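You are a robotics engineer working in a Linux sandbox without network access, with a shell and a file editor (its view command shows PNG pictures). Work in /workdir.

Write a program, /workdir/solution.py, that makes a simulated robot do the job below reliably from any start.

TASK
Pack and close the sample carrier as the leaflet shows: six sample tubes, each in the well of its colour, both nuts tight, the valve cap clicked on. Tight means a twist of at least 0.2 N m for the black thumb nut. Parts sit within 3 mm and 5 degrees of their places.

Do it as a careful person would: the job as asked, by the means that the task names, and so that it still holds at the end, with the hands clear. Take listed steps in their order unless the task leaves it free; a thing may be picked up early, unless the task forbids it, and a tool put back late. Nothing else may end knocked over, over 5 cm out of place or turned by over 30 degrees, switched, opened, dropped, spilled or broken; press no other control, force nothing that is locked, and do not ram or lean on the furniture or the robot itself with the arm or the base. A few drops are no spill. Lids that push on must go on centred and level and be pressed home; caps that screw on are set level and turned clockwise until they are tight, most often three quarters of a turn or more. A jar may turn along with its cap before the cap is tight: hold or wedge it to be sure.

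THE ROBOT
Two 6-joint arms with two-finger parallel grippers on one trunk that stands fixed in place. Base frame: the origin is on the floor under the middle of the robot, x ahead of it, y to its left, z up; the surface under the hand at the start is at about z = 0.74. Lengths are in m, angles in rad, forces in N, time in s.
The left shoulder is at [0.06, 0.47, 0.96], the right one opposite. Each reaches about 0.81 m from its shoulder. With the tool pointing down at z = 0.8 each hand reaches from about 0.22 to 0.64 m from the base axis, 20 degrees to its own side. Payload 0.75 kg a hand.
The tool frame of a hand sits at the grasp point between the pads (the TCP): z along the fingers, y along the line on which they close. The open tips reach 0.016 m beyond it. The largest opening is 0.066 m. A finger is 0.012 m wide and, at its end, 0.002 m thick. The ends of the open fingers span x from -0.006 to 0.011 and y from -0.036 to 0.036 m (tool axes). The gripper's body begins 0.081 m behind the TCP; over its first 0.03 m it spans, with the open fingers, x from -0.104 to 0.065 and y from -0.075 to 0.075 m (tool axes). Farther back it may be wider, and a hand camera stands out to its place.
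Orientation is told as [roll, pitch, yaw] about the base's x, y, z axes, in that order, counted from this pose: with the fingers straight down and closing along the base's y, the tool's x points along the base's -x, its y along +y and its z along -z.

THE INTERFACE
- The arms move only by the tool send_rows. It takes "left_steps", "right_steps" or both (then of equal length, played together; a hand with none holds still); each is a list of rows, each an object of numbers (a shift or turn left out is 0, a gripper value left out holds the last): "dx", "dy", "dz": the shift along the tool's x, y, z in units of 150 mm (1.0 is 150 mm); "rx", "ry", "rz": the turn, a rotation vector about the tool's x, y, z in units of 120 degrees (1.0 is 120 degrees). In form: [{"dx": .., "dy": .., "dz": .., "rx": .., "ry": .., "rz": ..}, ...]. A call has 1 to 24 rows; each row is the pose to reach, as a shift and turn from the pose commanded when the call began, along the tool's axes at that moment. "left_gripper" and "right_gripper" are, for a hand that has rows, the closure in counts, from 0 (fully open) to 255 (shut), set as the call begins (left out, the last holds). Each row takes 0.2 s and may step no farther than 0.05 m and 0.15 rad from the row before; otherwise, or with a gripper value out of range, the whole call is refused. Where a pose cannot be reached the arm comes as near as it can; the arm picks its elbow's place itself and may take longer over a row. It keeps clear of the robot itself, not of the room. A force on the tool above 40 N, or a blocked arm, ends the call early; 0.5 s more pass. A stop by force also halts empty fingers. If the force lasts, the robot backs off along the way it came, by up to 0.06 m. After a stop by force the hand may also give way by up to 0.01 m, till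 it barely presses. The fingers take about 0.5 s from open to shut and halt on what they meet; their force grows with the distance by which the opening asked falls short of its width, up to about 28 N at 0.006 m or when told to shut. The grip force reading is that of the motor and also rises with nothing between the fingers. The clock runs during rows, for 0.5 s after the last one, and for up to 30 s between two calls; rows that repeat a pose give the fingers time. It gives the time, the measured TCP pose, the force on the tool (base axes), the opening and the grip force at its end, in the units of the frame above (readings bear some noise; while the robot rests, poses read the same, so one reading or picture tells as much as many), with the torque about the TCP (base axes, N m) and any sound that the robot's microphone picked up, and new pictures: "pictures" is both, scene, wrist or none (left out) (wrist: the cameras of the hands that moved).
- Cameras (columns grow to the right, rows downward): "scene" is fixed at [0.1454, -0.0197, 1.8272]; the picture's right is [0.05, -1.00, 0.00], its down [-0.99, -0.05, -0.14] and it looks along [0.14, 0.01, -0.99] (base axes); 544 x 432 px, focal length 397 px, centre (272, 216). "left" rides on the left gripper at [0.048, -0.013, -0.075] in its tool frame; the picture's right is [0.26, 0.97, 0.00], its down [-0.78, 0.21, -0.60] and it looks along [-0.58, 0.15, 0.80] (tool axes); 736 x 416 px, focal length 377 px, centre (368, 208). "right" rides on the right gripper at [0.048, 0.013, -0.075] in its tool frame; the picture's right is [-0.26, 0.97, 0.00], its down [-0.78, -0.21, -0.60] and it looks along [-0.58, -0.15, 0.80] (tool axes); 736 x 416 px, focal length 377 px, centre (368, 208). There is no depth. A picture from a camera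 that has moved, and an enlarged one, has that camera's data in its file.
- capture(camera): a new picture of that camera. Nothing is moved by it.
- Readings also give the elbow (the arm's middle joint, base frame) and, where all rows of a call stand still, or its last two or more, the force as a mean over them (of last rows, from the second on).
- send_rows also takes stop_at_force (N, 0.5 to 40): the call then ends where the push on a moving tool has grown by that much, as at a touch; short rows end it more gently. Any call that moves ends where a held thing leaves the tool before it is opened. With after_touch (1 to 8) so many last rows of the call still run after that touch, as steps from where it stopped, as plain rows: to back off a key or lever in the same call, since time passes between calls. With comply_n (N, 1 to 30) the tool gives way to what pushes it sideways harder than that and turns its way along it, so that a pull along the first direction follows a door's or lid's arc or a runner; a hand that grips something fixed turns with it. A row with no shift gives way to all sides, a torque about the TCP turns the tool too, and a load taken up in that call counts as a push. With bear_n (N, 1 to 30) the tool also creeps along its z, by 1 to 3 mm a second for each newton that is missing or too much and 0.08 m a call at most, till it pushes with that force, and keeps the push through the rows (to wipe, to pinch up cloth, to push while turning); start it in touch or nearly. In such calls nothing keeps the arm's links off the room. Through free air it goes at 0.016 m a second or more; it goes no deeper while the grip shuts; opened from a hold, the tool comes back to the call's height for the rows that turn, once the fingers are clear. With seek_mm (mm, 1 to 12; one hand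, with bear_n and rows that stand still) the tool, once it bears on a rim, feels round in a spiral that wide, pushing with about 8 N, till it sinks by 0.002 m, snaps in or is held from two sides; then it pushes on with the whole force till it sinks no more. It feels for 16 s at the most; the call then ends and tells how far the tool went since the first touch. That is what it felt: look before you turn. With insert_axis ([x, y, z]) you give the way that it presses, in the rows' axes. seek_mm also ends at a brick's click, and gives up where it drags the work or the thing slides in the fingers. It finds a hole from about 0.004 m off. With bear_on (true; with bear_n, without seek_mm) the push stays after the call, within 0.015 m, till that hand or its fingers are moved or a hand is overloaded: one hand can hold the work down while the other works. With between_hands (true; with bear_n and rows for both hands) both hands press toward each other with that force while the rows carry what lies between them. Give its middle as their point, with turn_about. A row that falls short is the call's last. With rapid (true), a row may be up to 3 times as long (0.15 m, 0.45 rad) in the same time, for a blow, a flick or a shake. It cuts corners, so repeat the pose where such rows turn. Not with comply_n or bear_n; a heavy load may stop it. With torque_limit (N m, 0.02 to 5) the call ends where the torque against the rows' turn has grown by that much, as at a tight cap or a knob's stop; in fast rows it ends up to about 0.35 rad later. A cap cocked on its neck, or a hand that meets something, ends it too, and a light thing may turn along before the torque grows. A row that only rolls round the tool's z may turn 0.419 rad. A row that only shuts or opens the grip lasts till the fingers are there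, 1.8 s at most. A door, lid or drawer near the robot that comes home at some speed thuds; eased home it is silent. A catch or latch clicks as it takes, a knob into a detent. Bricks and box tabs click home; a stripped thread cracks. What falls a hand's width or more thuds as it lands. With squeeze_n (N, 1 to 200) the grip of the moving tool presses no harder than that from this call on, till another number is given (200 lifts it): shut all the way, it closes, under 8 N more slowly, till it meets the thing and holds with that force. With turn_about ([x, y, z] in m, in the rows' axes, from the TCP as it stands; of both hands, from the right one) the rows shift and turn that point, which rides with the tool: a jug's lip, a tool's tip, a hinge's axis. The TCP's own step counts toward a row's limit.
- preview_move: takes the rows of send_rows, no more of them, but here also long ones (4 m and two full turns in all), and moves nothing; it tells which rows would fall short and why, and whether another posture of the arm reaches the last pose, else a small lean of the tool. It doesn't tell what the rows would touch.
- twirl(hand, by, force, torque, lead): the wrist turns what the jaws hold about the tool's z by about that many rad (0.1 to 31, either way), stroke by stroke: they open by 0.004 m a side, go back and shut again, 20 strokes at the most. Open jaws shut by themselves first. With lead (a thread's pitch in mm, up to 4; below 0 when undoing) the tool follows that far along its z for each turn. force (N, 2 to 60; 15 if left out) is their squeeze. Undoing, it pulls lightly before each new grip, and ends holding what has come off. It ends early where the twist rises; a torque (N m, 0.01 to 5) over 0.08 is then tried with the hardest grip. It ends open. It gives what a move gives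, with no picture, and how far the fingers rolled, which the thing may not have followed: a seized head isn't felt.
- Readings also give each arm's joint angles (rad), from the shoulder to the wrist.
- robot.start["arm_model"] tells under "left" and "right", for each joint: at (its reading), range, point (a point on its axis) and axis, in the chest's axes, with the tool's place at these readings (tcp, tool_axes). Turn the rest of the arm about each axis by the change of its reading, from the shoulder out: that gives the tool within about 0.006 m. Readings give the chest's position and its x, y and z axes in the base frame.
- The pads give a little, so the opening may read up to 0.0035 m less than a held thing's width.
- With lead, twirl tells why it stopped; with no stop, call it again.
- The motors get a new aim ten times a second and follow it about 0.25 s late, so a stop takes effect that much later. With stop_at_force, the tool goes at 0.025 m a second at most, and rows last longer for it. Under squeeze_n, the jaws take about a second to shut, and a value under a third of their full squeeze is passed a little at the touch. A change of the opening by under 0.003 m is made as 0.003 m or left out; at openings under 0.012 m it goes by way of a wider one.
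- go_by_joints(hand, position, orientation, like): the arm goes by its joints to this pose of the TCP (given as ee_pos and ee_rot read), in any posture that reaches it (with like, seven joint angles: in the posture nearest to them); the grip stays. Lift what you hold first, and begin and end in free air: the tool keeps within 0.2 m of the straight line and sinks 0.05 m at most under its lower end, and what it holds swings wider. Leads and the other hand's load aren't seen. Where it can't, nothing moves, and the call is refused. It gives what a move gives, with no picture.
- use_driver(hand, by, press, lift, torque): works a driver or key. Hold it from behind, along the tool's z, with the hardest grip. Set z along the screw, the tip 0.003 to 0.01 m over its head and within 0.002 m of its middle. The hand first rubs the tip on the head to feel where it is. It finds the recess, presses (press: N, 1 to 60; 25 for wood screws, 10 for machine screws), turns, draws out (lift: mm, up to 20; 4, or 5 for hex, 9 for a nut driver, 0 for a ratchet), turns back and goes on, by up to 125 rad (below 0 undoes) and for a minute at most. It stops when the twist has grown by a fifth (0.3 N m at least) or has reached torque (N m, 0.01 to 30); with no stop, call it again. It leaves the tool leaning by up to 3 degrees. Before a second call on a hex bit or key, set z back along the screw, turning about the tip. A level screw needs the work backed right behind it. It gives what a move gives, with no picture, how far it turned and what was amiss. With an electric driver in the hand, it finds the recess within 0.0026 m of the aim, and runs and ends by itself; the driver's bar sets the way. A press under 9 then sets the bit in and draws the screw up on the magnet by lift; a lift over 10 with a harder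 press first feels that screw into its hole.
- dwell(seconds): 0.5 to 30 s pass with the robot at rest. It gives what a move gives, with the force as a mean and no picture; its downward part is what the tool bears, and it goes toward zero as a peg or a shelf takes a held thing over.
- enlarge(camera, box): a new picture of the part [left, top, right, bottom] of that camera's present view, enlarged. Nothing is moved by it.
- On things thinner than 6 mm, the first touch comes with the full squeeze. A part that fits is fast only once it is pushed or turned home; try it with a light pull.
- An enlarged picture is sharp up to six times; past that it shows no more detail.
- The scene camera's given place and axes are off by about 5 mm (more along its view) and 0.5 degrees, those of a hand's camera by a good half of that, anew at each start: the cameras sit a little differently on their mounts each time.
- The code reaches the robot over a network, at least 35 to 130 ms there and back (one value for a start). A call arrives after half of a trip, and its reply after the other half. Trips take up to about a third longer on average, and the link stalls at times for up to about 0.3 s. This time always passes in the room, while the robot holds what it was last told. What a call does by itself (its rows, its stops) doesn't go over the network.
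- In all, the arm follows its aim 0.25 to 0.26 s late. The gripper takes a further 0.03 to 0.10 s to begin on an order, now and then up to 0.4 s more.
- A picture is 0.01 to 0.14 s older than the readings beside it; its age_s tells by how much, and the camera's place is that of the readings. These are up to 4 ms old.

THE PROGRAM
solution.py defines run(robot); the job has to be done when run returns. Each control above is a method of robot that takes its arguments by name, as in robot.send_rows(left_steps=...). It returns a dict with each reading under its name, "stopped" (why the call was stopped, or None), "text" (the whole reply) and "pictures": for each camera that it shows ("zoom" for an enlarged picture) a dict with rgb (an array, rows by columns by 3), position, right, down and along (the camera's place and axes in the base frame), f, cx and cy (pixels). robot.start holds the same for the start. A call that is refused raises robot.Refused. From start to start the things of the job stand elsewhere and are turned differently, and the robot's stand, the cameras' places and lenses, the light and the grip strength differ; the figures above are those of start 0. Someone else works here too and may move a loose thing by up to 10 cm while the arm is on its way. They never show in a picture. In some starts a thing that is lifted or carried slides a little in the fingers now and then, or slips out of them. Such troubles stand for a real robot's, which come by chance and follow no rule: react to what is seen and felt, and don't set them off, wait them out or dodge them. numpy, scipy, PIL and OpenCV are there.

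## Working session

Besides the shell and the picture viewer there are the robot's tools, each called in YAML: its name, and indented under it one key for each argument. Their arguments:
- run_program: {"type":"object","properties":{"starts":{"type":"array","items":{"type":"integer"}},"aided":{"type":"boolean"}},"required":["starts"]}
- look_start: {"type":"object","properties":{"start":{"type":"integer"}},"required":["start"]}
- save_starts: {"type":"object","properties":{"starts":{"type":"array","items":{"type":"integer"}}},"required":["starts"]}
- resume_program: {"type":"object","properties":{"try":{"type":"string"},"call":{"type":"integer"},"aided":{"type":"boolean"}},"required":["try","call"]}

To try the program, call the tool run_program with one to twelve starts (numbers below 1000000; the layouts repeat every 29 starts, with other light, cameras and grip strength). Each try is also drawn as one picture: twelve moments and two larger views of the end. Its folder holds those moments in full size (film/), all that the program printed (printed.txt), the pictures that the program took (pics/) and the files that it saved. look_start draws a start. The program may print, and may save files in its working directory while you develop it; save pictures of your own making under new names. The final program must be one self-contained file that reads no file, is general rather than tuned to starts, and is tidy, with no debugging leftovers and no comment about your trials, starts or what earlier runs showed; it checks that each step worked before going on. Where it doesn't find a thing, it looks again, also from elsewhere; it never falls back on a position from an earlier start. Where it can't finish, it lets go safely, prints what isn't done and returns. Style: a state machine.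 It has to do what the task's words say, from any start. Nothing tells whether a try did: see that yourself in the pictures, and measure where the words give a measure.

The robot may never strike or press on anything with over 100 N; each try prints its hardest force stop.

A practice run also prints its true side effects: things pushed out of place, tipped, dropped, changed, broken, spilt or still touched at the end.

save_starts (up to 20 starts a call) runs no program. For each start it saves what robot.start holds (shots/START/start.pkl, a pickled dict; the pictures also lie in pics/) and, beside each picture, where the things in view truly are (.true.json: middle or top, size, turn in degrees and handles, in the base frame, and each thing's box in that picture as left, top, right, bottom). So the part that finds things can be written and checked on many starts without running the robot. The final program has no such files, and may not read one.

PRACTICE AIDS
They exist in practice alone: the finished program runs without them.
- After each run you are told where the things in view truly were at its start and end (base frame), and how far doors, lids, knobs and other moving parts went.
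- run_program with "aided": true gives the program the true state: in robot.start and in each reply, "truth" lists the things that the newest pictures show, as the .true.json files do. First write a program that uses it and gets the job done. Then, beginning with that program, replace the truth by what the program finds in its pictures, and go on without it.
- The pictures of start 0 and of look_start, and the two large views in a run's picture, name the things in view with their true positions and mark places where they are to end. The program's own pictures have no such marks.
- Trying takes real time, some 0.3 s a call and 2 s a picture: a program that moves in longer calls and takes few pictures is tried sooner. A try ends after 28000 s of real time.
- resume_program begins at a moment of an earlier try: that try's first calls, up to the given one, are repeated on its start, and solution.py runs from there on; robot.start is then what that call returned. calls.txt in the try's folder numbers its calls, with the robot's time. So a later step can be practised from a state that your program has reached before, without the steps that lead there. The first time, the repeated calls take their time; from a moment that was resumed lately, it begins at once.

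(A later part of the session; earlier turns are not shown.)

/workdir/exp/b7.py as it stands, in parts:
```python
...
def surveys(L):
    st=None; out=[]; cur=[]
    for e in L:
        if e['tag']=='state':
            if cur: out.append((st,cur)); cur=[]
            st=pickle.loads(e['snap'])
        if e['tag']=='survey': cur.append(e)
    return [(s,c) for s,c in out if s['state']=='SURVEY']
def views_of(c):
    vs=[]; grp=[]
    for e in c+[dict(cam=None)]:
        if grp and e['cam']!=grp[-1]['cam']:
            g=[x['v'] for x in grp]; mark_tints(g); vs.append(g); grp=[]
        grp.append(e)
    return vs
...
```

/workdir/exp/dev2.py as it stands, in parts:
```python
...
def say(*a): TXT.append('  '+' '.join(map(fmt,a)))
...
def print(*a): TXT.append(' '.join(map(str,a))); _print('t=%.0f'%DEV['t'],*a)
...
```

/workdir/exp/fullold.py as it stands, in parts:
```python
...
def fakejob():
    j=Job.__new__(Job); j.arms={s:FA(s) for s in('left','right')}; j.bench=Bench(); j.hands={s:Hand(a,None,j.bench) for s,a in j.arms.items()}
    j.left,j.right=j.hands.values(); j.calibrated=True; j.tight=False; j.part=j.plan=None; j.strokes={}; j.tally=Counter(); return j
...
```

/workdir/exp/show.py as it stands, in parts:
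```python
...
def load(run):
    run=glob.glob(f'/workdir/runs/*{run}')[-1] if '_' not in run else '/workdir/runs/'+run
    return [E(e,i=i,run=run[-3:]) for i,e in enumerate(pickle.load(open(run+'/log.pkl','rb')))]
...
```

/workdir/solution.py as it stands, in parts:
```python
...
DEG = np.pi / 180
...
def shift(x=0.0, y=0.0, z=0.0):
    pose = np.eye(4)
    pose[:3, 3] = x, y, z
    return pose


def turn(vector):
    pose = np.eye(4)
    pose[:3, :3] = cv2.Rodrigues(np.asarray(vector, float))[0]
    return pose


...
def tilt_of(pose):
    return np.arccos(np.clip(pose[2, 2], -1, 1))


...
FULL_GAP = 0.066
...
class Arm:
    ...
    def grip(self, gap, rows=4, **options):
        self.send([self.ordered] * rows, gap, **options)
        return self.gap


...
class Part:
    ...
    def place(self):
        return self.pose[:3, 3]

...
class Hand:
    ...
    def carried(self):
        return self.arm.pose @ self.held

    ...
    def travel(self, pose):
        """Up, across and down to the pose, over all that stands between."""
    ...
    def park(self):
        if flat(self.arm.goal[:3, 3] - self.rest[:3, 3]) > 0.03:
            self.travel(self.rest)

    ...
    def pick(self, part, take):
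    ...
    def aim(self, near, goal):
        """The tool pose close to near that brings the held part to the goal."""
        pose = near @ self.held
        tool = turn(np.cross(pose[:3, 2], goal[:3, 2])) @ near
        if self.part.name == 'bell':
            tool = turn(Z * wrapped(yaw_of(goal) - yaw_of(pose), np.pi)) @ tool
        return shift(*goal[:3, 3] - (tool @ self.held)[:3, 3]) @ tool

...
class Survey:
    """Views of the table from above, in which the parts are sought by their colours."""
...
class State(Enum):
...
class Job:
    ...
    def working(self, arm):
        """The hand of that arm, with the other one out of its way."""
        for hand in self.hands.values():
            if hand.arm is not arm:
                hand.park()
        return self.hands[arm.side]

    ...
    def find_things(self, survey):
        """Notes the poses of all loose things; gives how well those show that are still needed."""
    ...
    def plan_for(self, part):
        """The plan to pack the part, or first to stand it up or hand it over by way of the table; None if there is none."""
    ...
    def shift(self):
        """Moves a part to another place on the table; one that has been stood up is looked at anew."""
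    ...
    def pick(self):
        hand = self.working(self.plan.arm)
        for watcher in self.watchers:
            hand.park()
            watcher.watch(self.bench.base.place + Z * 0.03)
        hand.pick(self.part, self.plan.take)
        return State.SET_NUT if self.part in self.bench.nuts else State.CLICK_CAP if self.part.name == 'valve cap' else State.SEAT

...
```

```bash
cd /workdir; cat > exp/drop2.py <<'EOF'


class Test(Job):
    stage=0
    def fall(self,part,lo,hi):
        b=self.bench; p=self.plan_for(part); say('DROP',part.name,p and p.cost)
        if not p: return
        self.origin=part.pose
        h=self.working(p.arm); h.pick(part,p.take); a=h.arm
        end=h.aim(p.put,p.goal); share=self.rng.uniform(lo,hi); way=(end[:3,3]-a.goal[:3,3])*[1,1,0]
        pose=shift(*way*share+self.rng.uniform(-.02,.02,3)*[1,1,0])@a.goal
        h.travel(shift(z=self.rng.uniform(0.0,.03) if share<.25 else .07)@pose@turn(Y*self.rng.uniform(-.15,.15)))
        say('share',share,h.carried[:3,3]*1000)
        a.grip(FULL_GAP); h.part=None; a.load=0; h.park()
    def choose(self):
        b=self.bench; g=b['gasket']
        if self.stage==0: self.rng=np.random.default_rng(int(b.base.place[0]*1e6))
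        say('POSES',[(n,np.r_[b[n].place*1000,tilt_of(b[n].pose)/DEG]) for n in('gasket','keeper','bell') if b[n].pose is not None])
        if self.stage==0:
            self.stage=1; self.fall(g,.08,.24); return State.RECOVER
        if self.stage==1 and g.pose is not None and not g.packed:
            self.fall(g,.25,.8); self.stage=2; return State.RECOVER
        if not g.packed: return Job0.choose(self)
        return State.DONE
Job0=Job
Job=Test
EOF
cat src/[a-i]_*.py exp/dev2.py exp/drop2.py > solution.py; python3 -m py_compile solution.py; cd exp; cat b7.py | head -20; cat > m1.py <<'EOF'
from b7 import *
import resource
L=load('036_start253'); S=surveys(L); st,c=S[-1]
j=fakejob()
for n,p in j.bench.items(): p.__dict__.update(st['parts'][n])
j.bench.front=st['front']; j.bench.leaflet=st['leaflet']
t=time.time(); vs=sum(views_of(c),[]); print(len(vs),time.time()-t)
print(j.find_things(Survey(vs)),time.time()-t)
st,c=S[0]; j=fakejob()
for n,p in j.bench.items(): p.__dict__.update(st['parts'][n])
j.bench['gasket'].handled=True
t=time.time(); vs=sum(views_of(c),[]); print({k:round(float(v),2) for k,v in j.find_things(Survey(vs)).items()},time.time()-t, j.bench['gasket'].pose[:3]*1000)
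print(resource.getrusage(0).ru_maxrss/1000)
EOF
python3 m1.py
```

```text
from show import *
import os
def surveys(L):
    st=None; out=[]; cur=[]
    for e in L:
        if e['tag']=='state':
            if cur: out.append((st,cur)); cur=[]
            st=pickle.loads(e['snap'])
        if e['tag']=='survey': cur.append(e)
    return [(s,c) for s,c in out if s['state']=='SURVEY']
def views_of(c):
    vs=[]; grp=[]
    for e in c+[dict(cam=None)]:
        if grp and e['cam']!=grp[-1]['cam']:
            g=[x['v'] for x in grp]; mark_tints(g); vs.append(g); grp=[]
        grp.append(e)
    return vs
if __name__=='__main__':
  ims=[]
  for run,idx in (('034_start235',3),('034_start233',1)):
16 1.0790655612945557
{'base': np.float32(0.86396974), 'bell': np.float32(0.85560447), 'first nut': np.float32(0.8876079), 'second nut': np.float32(0.8943285), 'valve cap': np.float32(0.9145621)} 2.9789555072784424
{'base': 0.99, 'keeper': 0.94, 'bell': 0.85, 'gasket': 0.92, 'red tube': 0.8, 'yellow tube': 0.85, 'green tube': 0.78, 'blue tube': 0.82, 'orange tube': 0.83, 'desiccant': 0.62, 'white tube': 0.92, 'first nut': 0.96, 'second nut': 0.94, 'valve cap': 0.94} 8.166444063186646 [[-861.4 -508.     0.   317.5]
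 [ 508.  -861.4    0.   480.1]
 [   0.     0.  1000.   750. ]]
297.432
```

run_program:
  starts: [254,232,236,240,244,248,252,259]

```text
start 254: the program ran to its end; ended at 429 s after 287 calls; force stops 0; side effects: none; picture: runs/037_start254/film.png
truly, at the start (base frame, m): carrier base middle [0.502, 0.235, 0.759], turned -88.0 degrees; gasket ring middle [0.416, 0.494, 0.753], turned -113.0 degrees; desiccant cartridge middle [0.395, 0.238, 0.782], turned 175.0 degrees; keeper disc middle [0.371, -0.087, 0.75], turned 141.0 degrees; carrier bell middle [0.582, 0.528, 0.801], turned 88.0 degrees; red sample tube middle [0.319, 0.112, 0.771], turned -11.0 degrees; yellow sample tube middle [0.407, 0.021, 0.771], turned 86.0 degrees; green sample tube middle [0.298, 0.362, 0.771], turned 134.0 degrees; blue sample tube middle [0.617, 0.134, 0.771], turned 81.0 degrees; white sample tube middle [0.343, 0.039, 0.771], turned -95.0 degrees; orange sample tube middle [0.625, 0.032, 0.771], turned -93.0 degrees; black thumb nut middle [0.387, 0.19, 0.747], turned -134.0 degrees; black thumb nut middle [0.367, 0.139, 0.747], turned -18.0 degrees; valve cap middle [0.645, 0.242, 0.748], turned 80.0 degrees; purple sample tube middle [0.509, -0.081, 0.775], turned -61.0 degrees; sample holder middle [0.535, -0.015, 0.749], turned -90.0 degrees
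truly, at the end (base frame, m): carrier base middle [0.502, 0.235, 0.759], turned -88.0 degrees; gasket ring middle [0.502, 0.235, 0.758], turned -118.0 degrees; desiccant cartridge middle [0.395, 0.238, 0.782], turned 175.0 degrees; keeper disc middle [0.371, -0.087, 0.75], turned 141.0 degrees; carrier bell middle [0.582, 0.528, 0.801], turned 88.0 degrees; yellow sample tube middle [0.407, 0.021, 0.771], turned 86.0 degrees; green sample tube middle [0.298, 0.362, 0.771], turned 134.0 degrees; blue sample tube middle [0.617, 0.134, 0.771], turned 81.0 degrees; orange sample tube middle [0.625, 0.032, 0.771], turned -93.0 degrees; black thumb nut middle [0.387, 0.19, 0.747], turned -134.0 degrees; black thumb nut middle [0.367, 0.139, 0.747], turned -18.0 degrees; valve cap middle [0.618, 0.315, 0.748], turned 85.0 degrees; gasket rest middle [0.413, 0.494, 0.745], turned -115.0 degrees
t=304 Setback in SHIFT: the valve cap is not where it was seen
t=429 Not done: the red tube is not packed, the yellow tube is not packed, the green tube is not packed, the blue tube is not packed, the white tube is not packed, the orange tube is not packed, the desiccant is not packed, the keeper is not packed, the bell is not packed, the first nut is not packed, the second nut is not packed, the valve cap is not packed, the nuts are not tight

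start 232: the program ran to its end; ended at 386 s after 258 calls; force stops 0; side effects: none; picture: runs/037_start232/film.png
truly, at the start (base frame, m): carrier base middle [0.45, 0.095, 0.759], turned -89.0 degrees; gasket ring middle [0.308, 0.365, 0.753], turned -83.0 degrees; desiccant cartridge middle [0.57, -0.062, 0.782], turned 62.0 degrees; keeper disc middle [0.29, -0.192, 0.75], turned 50.0 degrees; carrier bell middle [0.505, 0.36, 0.801], turned -104.0 degrees; red sample tube middle [0.64, -0.261, 0.771], turned 172.0 degrees; yellow sample tube middle [0.452, -0.057, 0.771], turned -57.0 degrees; green sample tube middle [0.588, -0.016, 0.771], turned 6.0 degrees; blue sample tube middle [0.323, -0.033, 0.771], turned 40.0 degrees; white sample tube middle [0.589, -0.176, 0.771], turned -116.0 degrees; orange sample tube middle [0.337, 0.066, 0.771], turned -87.0 degrees; black thumb nut middle [0.268, 0.039, 0.747], turned 22.0 degrees; black thumb nut middle [0.569, 0.103, 0.747], turned 38.0 degrees; valve cap middle [0.306, 0.132, 0.748], turned 32.0 degrees; purple sample tube middle [0.459, -0.231, 0.775], turned -61.0 degrees; sample holder middle [0.485, -0.165, 0.749], turned -90.0 degrees
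truly, at the end (base frame, m): carrier base middle [0.45, 0.095, 0.759], turned -89.0 degrees; gasket ring middle [0.45, 0.095, 0.758], turned -83.0 degrees; desiccant cartridge middle [0.57, -0.062, 0.782], turned 62.0 degrees; keeper disc middle [0.29, -0.192, 0.75], turned 50.0 degrees; carrier bell middle [0.505, 0.36, 0.801], turned -104.0 degrees; red sample tube middle [0.64, -0.261, 0.771], turned 172.0 degrees; yellow sample tube middle [0.452, -0.057, 0.771], turned -57.0 degrees; green sample tube middle [0.588, -0.016, 0.771], turned 6.0 degrees; blue sample tube middle [0.323, -0.033, 0.771], turned 40.0 degrees; white sample tube middle [0.589, -0.176, 0.771], turned -116.0 degrees; orange sample tube middle [0.337, 0.066, 0.771], turned -87.0 degrees; black thumb nut middle [0.268, 0.039, 0.747], turned 22.0 degrees; black thumb nut middle [0.286, -0.092, 0.747], turned 25.0 degrees; valve cap middle [0.306, 0.132, 0.748], turned 32.0 degrees; gasket rest middle [0.302, 0.368, 0.745], turned -86.0 degrees; purple sample tube middle [0.459, -0.231, 0.775], turned -61.0 degrees
t=386 Not done: the red tube is not packed, the yellow tube is not packed, the green tube is not packed, the blue tube is not packed, the white tube is not packed, the orange tube is not packed, the desiccant is not packed, the keeper is not packed, the bell is not packed, the first nut is not packed, the second nut is not packed, the valve cap is not packed, the nuts are not tight

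start 236: the program ran to its end; ended at 360 s after 244 calls; force stops 0; side effects: none; picture: runs/037_start236/film.png
truly, at the start (base frame, m): carrier base middle [0.5, 0.04, 0.759], turned -90.0 degrees; gasket ring middle [0.392, 0.327, 0.753], turned -75.0 degrees; desiccant cartridge middle [0.62, -0.058, 0.782], turned -136.0 degrees; keeper disc middle [0.401, -0.317, 0.75], turned -108.0 degrees; carrier bell middle [0.566, 0.34, 0.801], turned -85.0 degrees; red sample tube middle [0.503, -0.419, 0.771], turned 94.0 degrees; yellow sample tube middle [0.525, -0.145, 0.771], turned 22.0 degrees; green sample tube middle [0.707, -0.319, 0.771], turned 151.0 degrees; blue sample tube middle [0.372, 0.027, 0.771], turned -153.0 degrees; white sample tube middle [0.303, -0.194, 0.771], turned 57.0 degrees; orange sample tube middle [0.368, -0.182, 0.771], turned 174.0 degrees; black thumb nut middle [0.363, 0.105, 0.747], turned -7.0 degrees; black thumb nut middle [0.292, 0.196, 0.747], turned -123.0 degrees; valve cap middle [0.359, -0.084, 0.748], turned -154.0 degrees; purple sample tube middle [0.559, -0.256, 0.775], turned -64.0 degrees; gasket rest middle [0.392, 0.327, 0.745], turned -75.0 degrees
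truly, at the end (base frame, m): carrier base middle [0.5, 0.04, 0.759], turned -90.0 degrees; gasket ring middle [0.5, 0.041, 0.758], turned -72.0 degrees; desiccant cartridge middle [0.62, -0.058, 0.782], turned -136.0 degrees; keeper disc middle [0.401, -0.317, 0.75], turned -108.0 degrees; carrier bell middle [0.566, 0.34, 0.801], turned -85.0 degrees; red sample tube middle [0.503, -0.419, 0.771], turned 94.0 degrees; yellow sample tube middle [0.525, -0.145, 0.771], turned 22.0 degrees; green sample tube middle [0.707, -0.319, 0.771], turned 151.0 degrees; blue sample tube middle [0.372, 0.027, 0.771], turned -153.0 degrees; white sample tube middle [0.303, -0.194, 0.771], turned 57.0 degrees; orange sample tube middle [0.368, -0.182, 0.771], turned 174.0 degrees; black thumb nut middle [0.363, 0.105, 0.747], turned -7.0 degrees; black thumb nut middle [0.292, 0.196, 0.747], turned -123.0 degrees; valve cap middle [0.359, -0.084, 0.748], turned -154.0 degrees; gasket rest middle [0.389, 0.328, 0.745], turned -77.0 degrees
t=360 Not done: the red tube is not packed, the yellow tube is not packed, the green tube is not packed, the blue tube is not packed, the white tube is not packed, the orange tube is not packed, the desiccant is not packed, the keeper is not packed, the bell is not packed, the first nut is not packed, the second nut is not packed, the valve cap is not packed, the nuts are not tight

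start 240: the program ran to its end; ended at 360 s after 239 calls; force stops 0; side effects: none; picture: runs/037_start240/film.png
truly, at the start (base frame, m): carrier base middle [0.446, 0.071, 0.759], turned -88.0 degrees; gasket ring middle [0.313, 0.285, 0.753], turned -74.0 degrees; desiccant cartridge middle [0.38, -0.249, 0.782], turned 60.0 degrees; keeper disc middle [0.285, -0.182, 0.75], turned 29.0 degrees; carrier bell middle [0.494, 0.366, 0.801], turned -104.0 degrees; red sample tube middle [0.667, -0.227, 0.771], turned 50.0 degrees; yellow sample tube middle [0.654, -0.142, 0.771], turned -39.0 degrees; green sample tube middle [0.557, 0.194, 0.771], turned -172.0 degrees; blue sample tube middle [0.559, -0.335, 0.771], turned -61.0 degrees; white sample tube middle [0.585, 0.053, 0.771], turned -156.0 degrees; orange sample tube middle [0.553, -0.142, 0.771], turned 123.0 degrees; black thumb nut middle [0.331, 0.076, 0.747], turned -97.0 degrees; black thumb nut middle [0.312, 0.176, 0.747], turned -107.0 degrees; valve cap middle [0.286, 0.036, 0.748], turned -48.0 degrees; gasket rest middle [0.313, 0.285, 0.745], turned -74.0 degrees; purple sample tube middle [0.459, -0.231, 0.775], turned -61.0 degrees
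truly, at the end (base frame, m): carrier base middle [0.446, 0.071, 0.759], turned -88.0 degrees; gasket ring middle [0.446, 0.071, 0.758], turned -47.0 degrees; desiccant cartridge middle [0.38, -0.249, 0.782], turned 60.0 degrees; keeper disc middle [0.285, -0.182, 0.75], turned 29.0 degrees; carrier bell middle [0.494, 0.366, 0.801], turned -104.0 degrees; red sample tube middle [0.667, -0.227, 0.771], turned 50.0 degrees; yellow sample tube middle [0.654, -0.142, 0.771], turned -39.0 degrees; green sample tube middle [0.557, 0.194, 0.771], turned -172.0 degrees; blue sample tube middle [0.559, -0.335, 0.771], turned -61.0 degrees; white sample tube middle [0.585, 0.053, 0.771], turned -156.0 degrees; orange sample tube middle [0.553, -0.142, 0.771], turned 123.0 degrees; black thumb nut middle [0.331, 0.076, 0.747], turned -97.0 degrees; black thumb nut middle [0.312, 0.176, 0.747], turned -107.0 degrees; gasket rest middle [0.308, 0.29, 0.745], turned -70.0 degrees; purple sample tube middle [0.459, -0.231, 0.775], turned -61.0 degrees
t=360 Not done: the red tube is not packed, the yellow tube is not packed, the green tube is not packed, the blue tube is not packed, the white tube is not packed, the orange tube is not packed, the desiccant is not packed, the keeper is not packed, the bell is not packed, the first nut is not packed, the second nut is not packed, the valve cap is not packed, the nuts are not tight

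start 244: the program ran to its end; ended at 376 s after 249 calls; force stops 0; side effects: none; picture: runs/037_start244/film.png
truly, at the start (base frame, m): carrier base middle [0.509, 0.16, 0.759], turned 98.0 degrees; gasket ring middle [0.378, 0.443, 0.753], turned -91.0 degrees; desiccant cartridge middle [0.412, -0.004, 0.782], turned -97.0 degrees; keeper disc middle [0.38, -0.1, 0.75], turned -90.0 degrees; carrier bell middle [0.525, 0.437, 0.801], turned 92.0 degrees; red sample tube middle [0.293, 0.022, 0.771], turned 114.0 degrees; yellow sample tube middle [0.459, -0.139, 0.771], turned -173.0 degrees; green sample tube middle [0.625, 0.011, 0.771], turned -96.0 degrees; blue sample tube middle [0.672, -0.156, 0.771], turned -145.0 degrees; white sample tube middle [0.352, -0.197, 0.771], turned 44.0 degrees; orange sample tube middle [0.413, -0.227, 0.771], turned -7.0 degrees; black thumb nut middle [0.363, 0.112, 0.747], turned -141.0 degrees; black thumb nut middle [0.635, 0.235, 0.747], turned -12.0 degrees; purple sample tube middle [0.509, -0.181, 0.775], turned -61.0 degrees; sample holder middle [0.535, -0.115, 0.749], turned -90.0 degrees
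truly, at the end (base frame, m): carrier base middle [0.509, 0.16, 0.759], turned 98.0 degrees; gasket ring middle [0.509, 0.16, 0.758], turned -97.0 degrees; desiccant cartridge middle [0.412, -0.004, 0.782], turned -97.0 degrees; keeper disc middle [0.38, -0.1, 0.75], turned -90.0 degrees; carrier bell middle [0.525, 0.437, 0.801], turned 92.0 degrees; red sample tube middle [0.293, 0.022, 0.771], turned 114.0 degrees; yellow sample tube middle [0.459, -0.139, 0.771], turned -173.0 degrees; green sample tube middle [0.625, 0.011, 0.771], turned -96.0 degrees; blue sample tube middle [0.672, -0.156, 0.771], turned -145.0 degrees; white sample tube middle [0.352, -0.197, 0.771], turned 44.0 degrees; orange sample tube middle [0.413, -0.227, 0.771], turned -7.0 degrees; black thumb nut middle [0.363, 0.112, 0.747], turned -141.0 degrees; black thumb nut middle [0.635, 0.235, 0.747], turned -12.0 degrees; gasket rest middle [0.375, 0.442, 0.745], turned -90.0 degrees
t=376 Not done: the red tube is not packed, the yellow tube is not packed, the green tube is not packed, the blue tube is not packed, the white tube is not packed, the orange tube is not packed, the desiccant is not packed, the keeper is not packed, the bell is not packed, the first nut is not packed, the second nut is not packed, the valve cap is not packed, the nuts are not tight

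start 248: the program ran to its end; ended at 1092 s after 799 calls; force stops 0; side effects: none; picture: runs/037_start248/film.png
truly, at the start (base frame, m): carrier base middle [0.45, 0.14, 0.759], turned -90.0 degrees; gasket ring middle [0.299, 0.358, 0.753], turned -88.0 degrees; desiccant cartridge middle [0.59, 0.085, 0.782], turned 149.0 degrees; keeper disc middle [0.294, 0.112, 0.75], turned 173.0 degrees; carrier bell middle [0.482, 0.432, 0.801], turned -95.0 degrees; red sample tube middle [0.326, -0.085, 0.771], turned 76.0 degrees; yellow sample tube middle [0.63, -0.084, 0.771], turned 76.0 degrees; green sample tube middle [0.303, -0.017, 0.771], turned 175.0 degrees; blue sample tube middle [0.565, -0.035, 0.771], turned 93.0 degrees; white sample tube middle [0.629, -0.173, 0.771], turned 29.0 degrees; orange sample tube middle [0.534, -0.248, 0.771], turned 35.0 degrees; black thumb nut middle [0.294, 0.207, 0.747], turned -161.0 degrees; black thumb nut middle [0.581, 0.139, 0.747], turned -73.0 degrees; valve cap middle [0.342, 0.269, 0.748], turned -119.0 degrees; purple sample tube middle [0.459, -0.181, 0.775], turned -61.0 degrees; sample holder middle [0.485, -0.115, 0.749], turned -90.0 degrees
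truly, at the end (base frame, m): carrier base middle [0.45, 0.14, 0.759], turned -90.0 degrees; gasket ring middle [0.436, 0.17, 0.771], turned -83.0 degrees; desiccant cartridge middle [0.59, 0.085, 0.782], turned 149.0 degrees; keeper disc middle [0.294, 0.112, 0.75], turned 173.0 degrees; carrier bell middle [0.482, 0.432, 0.801], turned -95.0 degrees; red sample tube middle [0.326, -0.085, 0.771], turned 76.0 degrees; green sample tube middle [0.303, -0.017, 0.771], turned 175.0 degrees; blue sample tube middle [0.565, -0.035, 0.771], turned 93.0 degrees; white sample tube middle [0.629, -0.173, 0.771], turned 29.0 degrees; black thumb nut middle [0.294, 0.207, 0.747], turned -161.0 degrees; black thumb nut middle [0.376, -0.034, 0.747], turned -113.0 degrees; valve cap middle [0.356, 0.238, 0.748], turned -123.0 degrees; gasket rest middle [0.294, 0.361, 0.745], turned -86.0 degrees; purple sample tube middle [0.459, -0.181, 0.775], turned -61.0 degrees
t=430 Setback in PRESS_GASKET: the gasket is not at its place
t=597 Setback in PRESS_GASKET: the gasket is not at its place
t=761 Setback in CHOOSE: the gasket was not found
t=922 Setback in CHOOSE: the gasket was not found
t=1086 Setback in CHOOSE: the gasket was not found
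t=1086 Giving up: too many setbacks
t=1092 Not done: the gasket is not packed, the red tube is not packed, the yellow tube is not packed, the green tube is not packed, the blue tube is not packed, the white tube is not packed, the orange tube is not packed, the desiccant is not packed, the keeper is not packed, the bell is not packed, the first nut is not packed, the second nut is not packed, the valve cap is not packed, the nuts are not tight

start 252: the program ran to its end; ended at 349 s after 236 calls; force stops 0; side effects: none; picture: runs/037_start252/film.png
truly, at the start (base frame, m): carrier base middle [0.568, 0.112, 0.759], turned 179.0 degrees; gasket ring middle [0.418, 0.432, 0.753], turned -107.0 degrees; desiccant cartridge middle [0.351, 0.143, 0.782], turned 178.0 degrees; keeper disc middle [0.43, -0.05, 0.75], turned -90.0 degrees; carrier bell middle [0.605, 0.528, 0.801], turned -103.0 degrees; red sample tube middle [0.691, -0.08, 0.771], turned 36.0 degrees; yellow sample tube middle [0.603, -0.21, 0.771], turned -61.0 degrees; green sample tube middle [0.47, 0.284, 0.771], turned -46.0 degrees; blue sample tube middle [0.391, -0.158, 0.771], turned 25.0 degrees; white sample tube middle [0.459, -0.182, 0.771], turned -34.0 degrees; orange sample tube middle [0.397, 0.075, 0.771], turned 39.0 degrees; black thumb nut middle [0.541, 0.261, 0.747], turned -49.0 degrees; black thumb nut middle [0.404, 0.304, 0.747], turned -31.0 degrees; valve cap middle [0.371, 0.254, 0.748], turned -58.0 degrees; purple sample tube middle [0.559, -0.131, 0.775], turned -61.0 degrees; gasket rest middle [0.418, 0.432, 0.745], turned -107.0 degrees
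truly, at the end (base frame, m): carrier base middle [0.568, 0.112, 0.759], turned 179.0 degrees; gasket ring middle [0.568, 0.113, 0.758], turned -60.0 degrees; desiccant cartridge middle [0.351, 0.143, 0.782], turned 178.0 degrees; keeper disc middle [0.43, -0.05, 0.75], turned -90.0 degrees; carrier bell middle [0.605, 0.528, 0.801], turned -103.0 degrees; red sample tube middle [0.691, -0.08, 0.771], turned 36.0 degrees; yellow sample tube middle [0.603, -0.21, 0.771], turned -61.0 degrees; green sample tube middle [0.47, 0.284, 0.771], turned -46.0 degrees; blue sample tube middle [0.391, -0.158, 0.771], turned 25.0 degrees; white sample tube middle [0.459, -0.182, 0.771], turned -34.0 degrees; orange sample tube middle [0.397, 0.075, 0.771], turned 39.0 degrees; black thumb nut middle [0.541, 0.261, 0.747], turned -49.0 degrees; black thumb nut middle [0.404, 0.304, 0.747], turned -31.0 degrees; valve cap middle [0.371, 0.254, 0.748], turned -58.0 degrees; gasket rest middle [0.411, 0.429, 0.745], turned -101.0 degrees
t=349 Not done: the red tube is not packed, the yellow tube is not packed, the green tube is not packed, the blue tube is not packed, the white tube is not packed, the orange tube is not packed, the desiccant is not packed, the keeper is not packed, the bell is not packed, the first nut is not packed, the second nut is not packed, the valve cap is not packed, the nuts are not tight

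start 259: the program ran to its end; ended at 365 s after 233 calls; force stops 0; side effects: none; picture: runs/037_start259/film.png
truly, at the start (base frame, m): carrier base middle [0.45, 0.19, 0.759], turned -90.0 degrees; gasket ring middle [0.313, 0.46, 0.753], turned -84.0 degrees; desiccant cartridge middle [0.464, -0.221, 0.782], turned 82.0 degrees; keeper disc middle [0.303, -0.094, 0.75], turned -101.0 degrees; carrier bell middle [0.492, 0.541, 0.801], turned 81.0 degrees; red sample tube middle [0.352, 0.142, 0.771], turned -171.0 degrees; yellow sample tube middle [0.595, -0.065, 0.771], turned 136.0 degrees; green sample tube middle [0.323, 0.275, 0.771], turned -110.0 degrees; blue sample tube middle [0.651, -0.092, 0.771], turned 45.0 degrees; white sample tube middle [0.588, 0.167, 0.771], turned 95.0 degrees; orange sample tube middle [0.288, 0.065, 0.771], turned 81.0 degrees; black thumb nut middle [0.461, 0.354, 0.747], turned -19.0 degrees; black thumb nut middle [0.364, 0.357, 0.747], turned -113.0 degrees; valve cap middle [0.407, -0.014, 0.748], turned 63.0 degrees; purple sample tube middle [0.459, -0.131, 0.775], turned -61.0 degrees; sample holder middle [0.485, -0.065, 0.749], turned -90.0 degrees
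truly, at the end (base frame, m): carrier base middle [0.45, 0.19, 0.759], turned -90.0 degrees; gasket ring middle [0.45, 0.19, 0.758], turned -98.0 degrees; desiccant cartridge middle [0.464, -0.221, 0.782], turned 82.0 degrees; keeper disc middle [0.303, -0.094, 0.75], turned -101.0 degrees; carrier bell middle [0.492, 0.541, 0.801], turned 81.0 degrees; red sample tube middle [0.352, 0.142, 0.771], turned -171.0 degrees; yellow sample tube middle [0.595, -0.065, 0.771], turned 136.0 degrees; green sample tube middle [0.323, 0.275, 0.771], turned -110.0 degrees; blue sample tube middle [0.651, -0.092, 0.771], turned 45.0 degrees; white sample tube middle [0.588, 0.167, 0.771], turned 95.0 degrees; orange sample tube middle [0.288, 0.065, 0.771], turned 81.0 degrees; black thumb nut middle [0.461, 0.354, 0.747], turned -19.0 degrees; black thumb nut middle [0.364, 0.357, 0.747], turned -113.0 degrees; valve cap middle [0.407, -0.014, 0.748], turned 63.0 degrees; gasket rest middle [0.311, 0.459, 0.745], turned -86.0 degrees
t=365 Not done: the red tube is not packed, the yellow tube is not packed, the green tube is not packed, the blue tube is not packed, the white tube is not packed, the orange tube is not packed, the desiccant is not packed, the keeper is not packed, the bell is not packed, the first nut is not packed, the second nut is not packed, the valve cap is not packed, the nuts are not tight
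```

```bash
cd /workdir; for s in 254 232 236 240 244 248 252 259; do echo "== $s"; grep -E "share|POSES|survey|Setback|gap|hold|  gasket " runs/037_start$s/trace.txt | grep -v "#" | sed -E "s/array//g; s/, \('keeper.*//; s/ gasket:.*//" | cut -c1-130 | head -24; done
```

```text
== 254
  survey {'yellow tube': 0.67, 'white tube': 0.66}
  POSES [('gasket', ([414.5, 490.9, 750. ,   0. ]))
  gap 7.10 [-1.8  0.6 -1.5 -0.2  0.2  0. ]
  share 0.19 [432.  432.9 787.3]
  survey {'yellow tube': 0.69, 'white tube': 0.64}
  POSES [('gasket', ([429. , 432.4, 745.5,   5.1]))
  gap 6.50 [-0.7 -0.  -0.1  0.3 -0.1 -0.4]
  share 0.27 [427.6 372.4 845.1]
  survey {'yellow tube': 0.67, 'white tube': 0.63}
  POSES [('gasket', ([428.5, 368.5, 748.4,   7.9]))
Setback in SHIFT: the valve cap is not where it was seen
  survey {'yellow tube': 0.65, 'white tube': 0.62}
  POSES [('gasket', ([428.1, 368.5, 748.4,   7.8]))
  gap 6.60 [-0.3  0.2 -0.8  0.1 -0.  -0.5]
  hold [-2.  -1.9  0.6  2.3  0.6  2.6] 0.73 120
  gasket [ 0.3  0.1 21.9] 6.84 94.65 0.63 107
  gasket [ 0.4 -0.1 15.2] 0.21 146.48 0.59 81
  POSES [('gasket', ([500. , 230.8, 755. ,   0. ]))
== 232
  survey {}
  POSES [('gasket', ([311.6, 363.9, 750.1,   0. ]))
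  gap 7.00 [-0.9  1.6 -0.9 -0.2  0.2 -0.2]
  share 0.18 [328.1 326.4 801.5]
  survey {}
  POSES [('gasket', ([322.6, 327.2, 745.5,   5.2]))
  gap 6.70 [ 0.7  1.1 -0.1  0.  -0.1 -0.1]
  share 0.26 [364.1 277.  845.3]
  survey {}
  POSES [('gasket', ([361.9, 276.4, 744.9,   4.6]))
  gap 24.30 [ 0.2 -1.2 -0.2 -0.2  0.1  0. ]
  hold [ 0.4 -0.3 -0.2 -0.8 -0.7  0. ] 0.97 37
  POSES [('gasket', ([361.9, 276.4, 744.9,   4.6]))
  gap 7.00 [-0.5 -1.4 -0.7 -0.4 -0.1  0.1]
  hold [ 0.7 -3.4 -0.2 -1.4 -1.5 -2.9] 0.82 209
  gasket [-0.2  0.4 15.9] 0.19 137.44 0.73 80
  POSES [('gasket', ([453.4,  93.3, 755. ,   0. ]))
== 236
  survey {}
  POSES [('gasket', ([394.6, 327.6, 750.1,   0. ]))
  gap 6.90 [-0.9 -1.2 -1.5 -0.1 -0.  -0.4]
  share 0.11 [405.9 278.7 810.7]
  survey {}
  POSES [('gasket', ([402.1, 283.5, 749. ,   8.5]))
  gap 7.10 [-2.3  0.6 -2.2 -0.1  0.2 -0. ]
  share 0.75 [466.6  99.2 848.2]
  survey {'gasket': 0.75}
  POSES [('gasket', ([476.1,  98.8, 767.8,  11.2]))
  gap 7.10 [-0.4  0.6 -2.   0.2  0.3  0.1]
  hold [-0.7  3.4  0.2  0.3 -1.6  3.1] 0.86 108
  gasket [ 0.1 -0.1 24. ] 8.00 43.16 0.87 114
  gasket [ 0.4 -0.2 15.7] 0.18 136.78 0.72 70
  POSES [('gasket', ([502.9,  40.6, 755. ,   0. ]))
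== 240
  survey {}
  POSES [('gasket', ([309.5, 282.7, 750.1,   0. ]))
  gap 6.60 [-0.7 -1.3 -0.7 -0.3  0.   0.4]
  share 0.15 [331.7 260.4 791.3]
  survey {}
  POSES [('gasket', ([330.7, 260.4, 747.4,   6.9]))
  gap 7.00 [ 0.1  1.4 -1.   0.1 -0.1  0.3]
  share 0.66 [415.8  90.5 847.1]
  survey {'gasket': 0.7}
  POSES [('gasket', ([416.4,  96. , 768.2,  13.2]))
  gap 7.00 [-2.8  0.3 -3.4  0.3  0.3 -0.2]
  hold [-0.3  2.9  0.1  0.5  0.1  2.2] 0.92 160
  gasket [-0.3 -0.5 15.4] 0.14 -44.09 0.64 83
  POSES [('gasket', ([441.7,  68.4, 755. ,   0. ]))
== 244
  survey {}
  POSES [('gasket', ([366.2, 445.3, 750. ,   0. ]))
  gap 7.00 [-0.9 -1.2 -1.9  0.1 -0.  -0.2]
  share 0.18 [401.7 372.7 789.1]
  survey {}
  POSES [('gasket', ([398.2, 373.5, 745.7,   5.4]))
  gap 6.60 [ 0.7 -0.6 -0.5 -0.  -0.   0.5]
  share 0.30 [407.  322.7 847.2]
  survey {}
  POSES [('gasket', ([395.7, 325. , 740.8,   0.7]))
  gap 6.60 [-2.  -0.7 -1.7 -0.1  0.2 -0.4]
  hold [-2.   1.9 -0.3  0.3  0.2  2.5] 0.86 138
  gasket [ 0.1  0.2 22.5] 6.97 150.67 0.77 104
  gasket [ 0.1  0.2 15.2] 0.26 42.55 0.65 84
  POSES [('gasket', ([497.9, 162.1, 755. ,   0. ]))
== 248
  survey {'desiccant': 0.72}
  POSES [('gasket', ([294.6, 358.2, 750. ,   0. ]))
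  gap 6.50 [-2.   1.3 -0.6  0.4  0.2  0.8]
  share 0.19 [312.7 328.1 791.7]
  survey {'desiccant': 0.71}
  POSES [('gasket', ([305.5, 328.9, 745.2,   4.9]))
  gap 6.30 [-2.3  0.  -0.1  0.2  0.1  0. ]
  share 0.74 [432.5 168.2 845.3]
  survey {'gasket': 0.0, 'desiccant': 0.72}
  survey {'gasket': 0.0, 'desiccant': 0.7}
  survey {'gasket': 0.0, 'desiccant': 0.71}
  POSES [('keeper', ([289.1, 112.1, 740.4,   0. ])), ('bell', ([477.7, 431.3, 739.9,   0. ]))]
  gap 24.50 [ 0.4 -1.1  1.9 -0.3 -0.3  0.3]
  hold [-0.1  0.1 -0.2  0.  -0.4 -0. ] 0.96 40
  POSES [('keeper', ([289.1, 112.1, 740.4,   0. ])), ('bell', ([477.7, 431.3, 739.9,   0. ]))]
  gasket [-2.9 -3.  25.2] 14.54 142.47 0.11 138
Setback in PRESS_GASKET: the gasket is not at its place
  survey {'gasket': 0.0, 'desiccant': 0.71}
  survey {'gasket': 0.0, 'desiccant': 0.71}
  survey {'gasket': 0.0, 'desiccant': 0.71}
  POSES [('keeper', ([288.9, 112. , 740.1,   0. ])), ('bell', ([477.7, 431.4, 739.7,   0. ]))]
  gasket [-5.9 -8.3 27.8] 10.15 138.37 0.10 180
Setback in PRESS_GASKET: the gasket is not at its place
  survey {'gasket': 0.0, 'desiccant': 0.71}
== 252
  survey {}
  POSES [('gasket', ([421.2, 434.8, 750. ,   0. ]))
  gap 7.00 [-1.1 -1.7 -1.  -0.1  0.  -0.4]
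  share 0.13 [435.2 394.4 782.8]
  survey {}
  POSES [('gasket', ([430.6, 393.5, 745.4,   5.1]))
  gap 6.20 [ 1.2 -1.3  1.2 -0.4 -0.2  0. ]
  share 0.73 [471.9 206.  845.9]
  survey {}
  POSES [('gasket', ([466. , 203.1, 749.8,   9.2]))
  gap 6.70 [-0.2 -0.6 -0.8 -0.1  0.5  0.2]
  hold [ 1.2 -1.9 -0.8  0.4  0.6 -1.7] 0.85 192
  gasket [ 0.1  0.4 15.7] 0.23 168.13 0.67 80
  POSES [('gasket', ([572.1, 115.5, 755. ,   0. ]))
== 259
  survey {'green tube': 0.74}
  POSES [('gasket', ([312.8, 456.7, 750. ,   0. ]))
  gap 6.90 [-0.2 -0.7 -1.7 -0.1 -0.   0.1]
  share 0.10 [312.4 415.2 797.3]
  survey {'green tube': 0.73}
  POSES [('gasket', ([304.9, 414.9, 751.5,  10.8]))
  gap 6.90 [-1.6 -0.3 -1.3 -0.1  0.2 -0.2]
  share 0.73 [396.2 262.6 849.9]
  survey {'green tube': 0.74}
  POSES [('gasket', ([407.8, 259.3, 760.3,  19.3]))
  gap 6.30 [-1.6 -1.  -0.4 -0.1  0.1 -0.3]
  hold [-0.4 -0.2 -0.2  0.9  1.8  0.3] 0.72 151
  gasket [-0.5  0.1 15.3] 0.18 -170.81 0.59 85
  POSES [('gasket', ([447.5, 186.3, 755. ,   0. ]))
```

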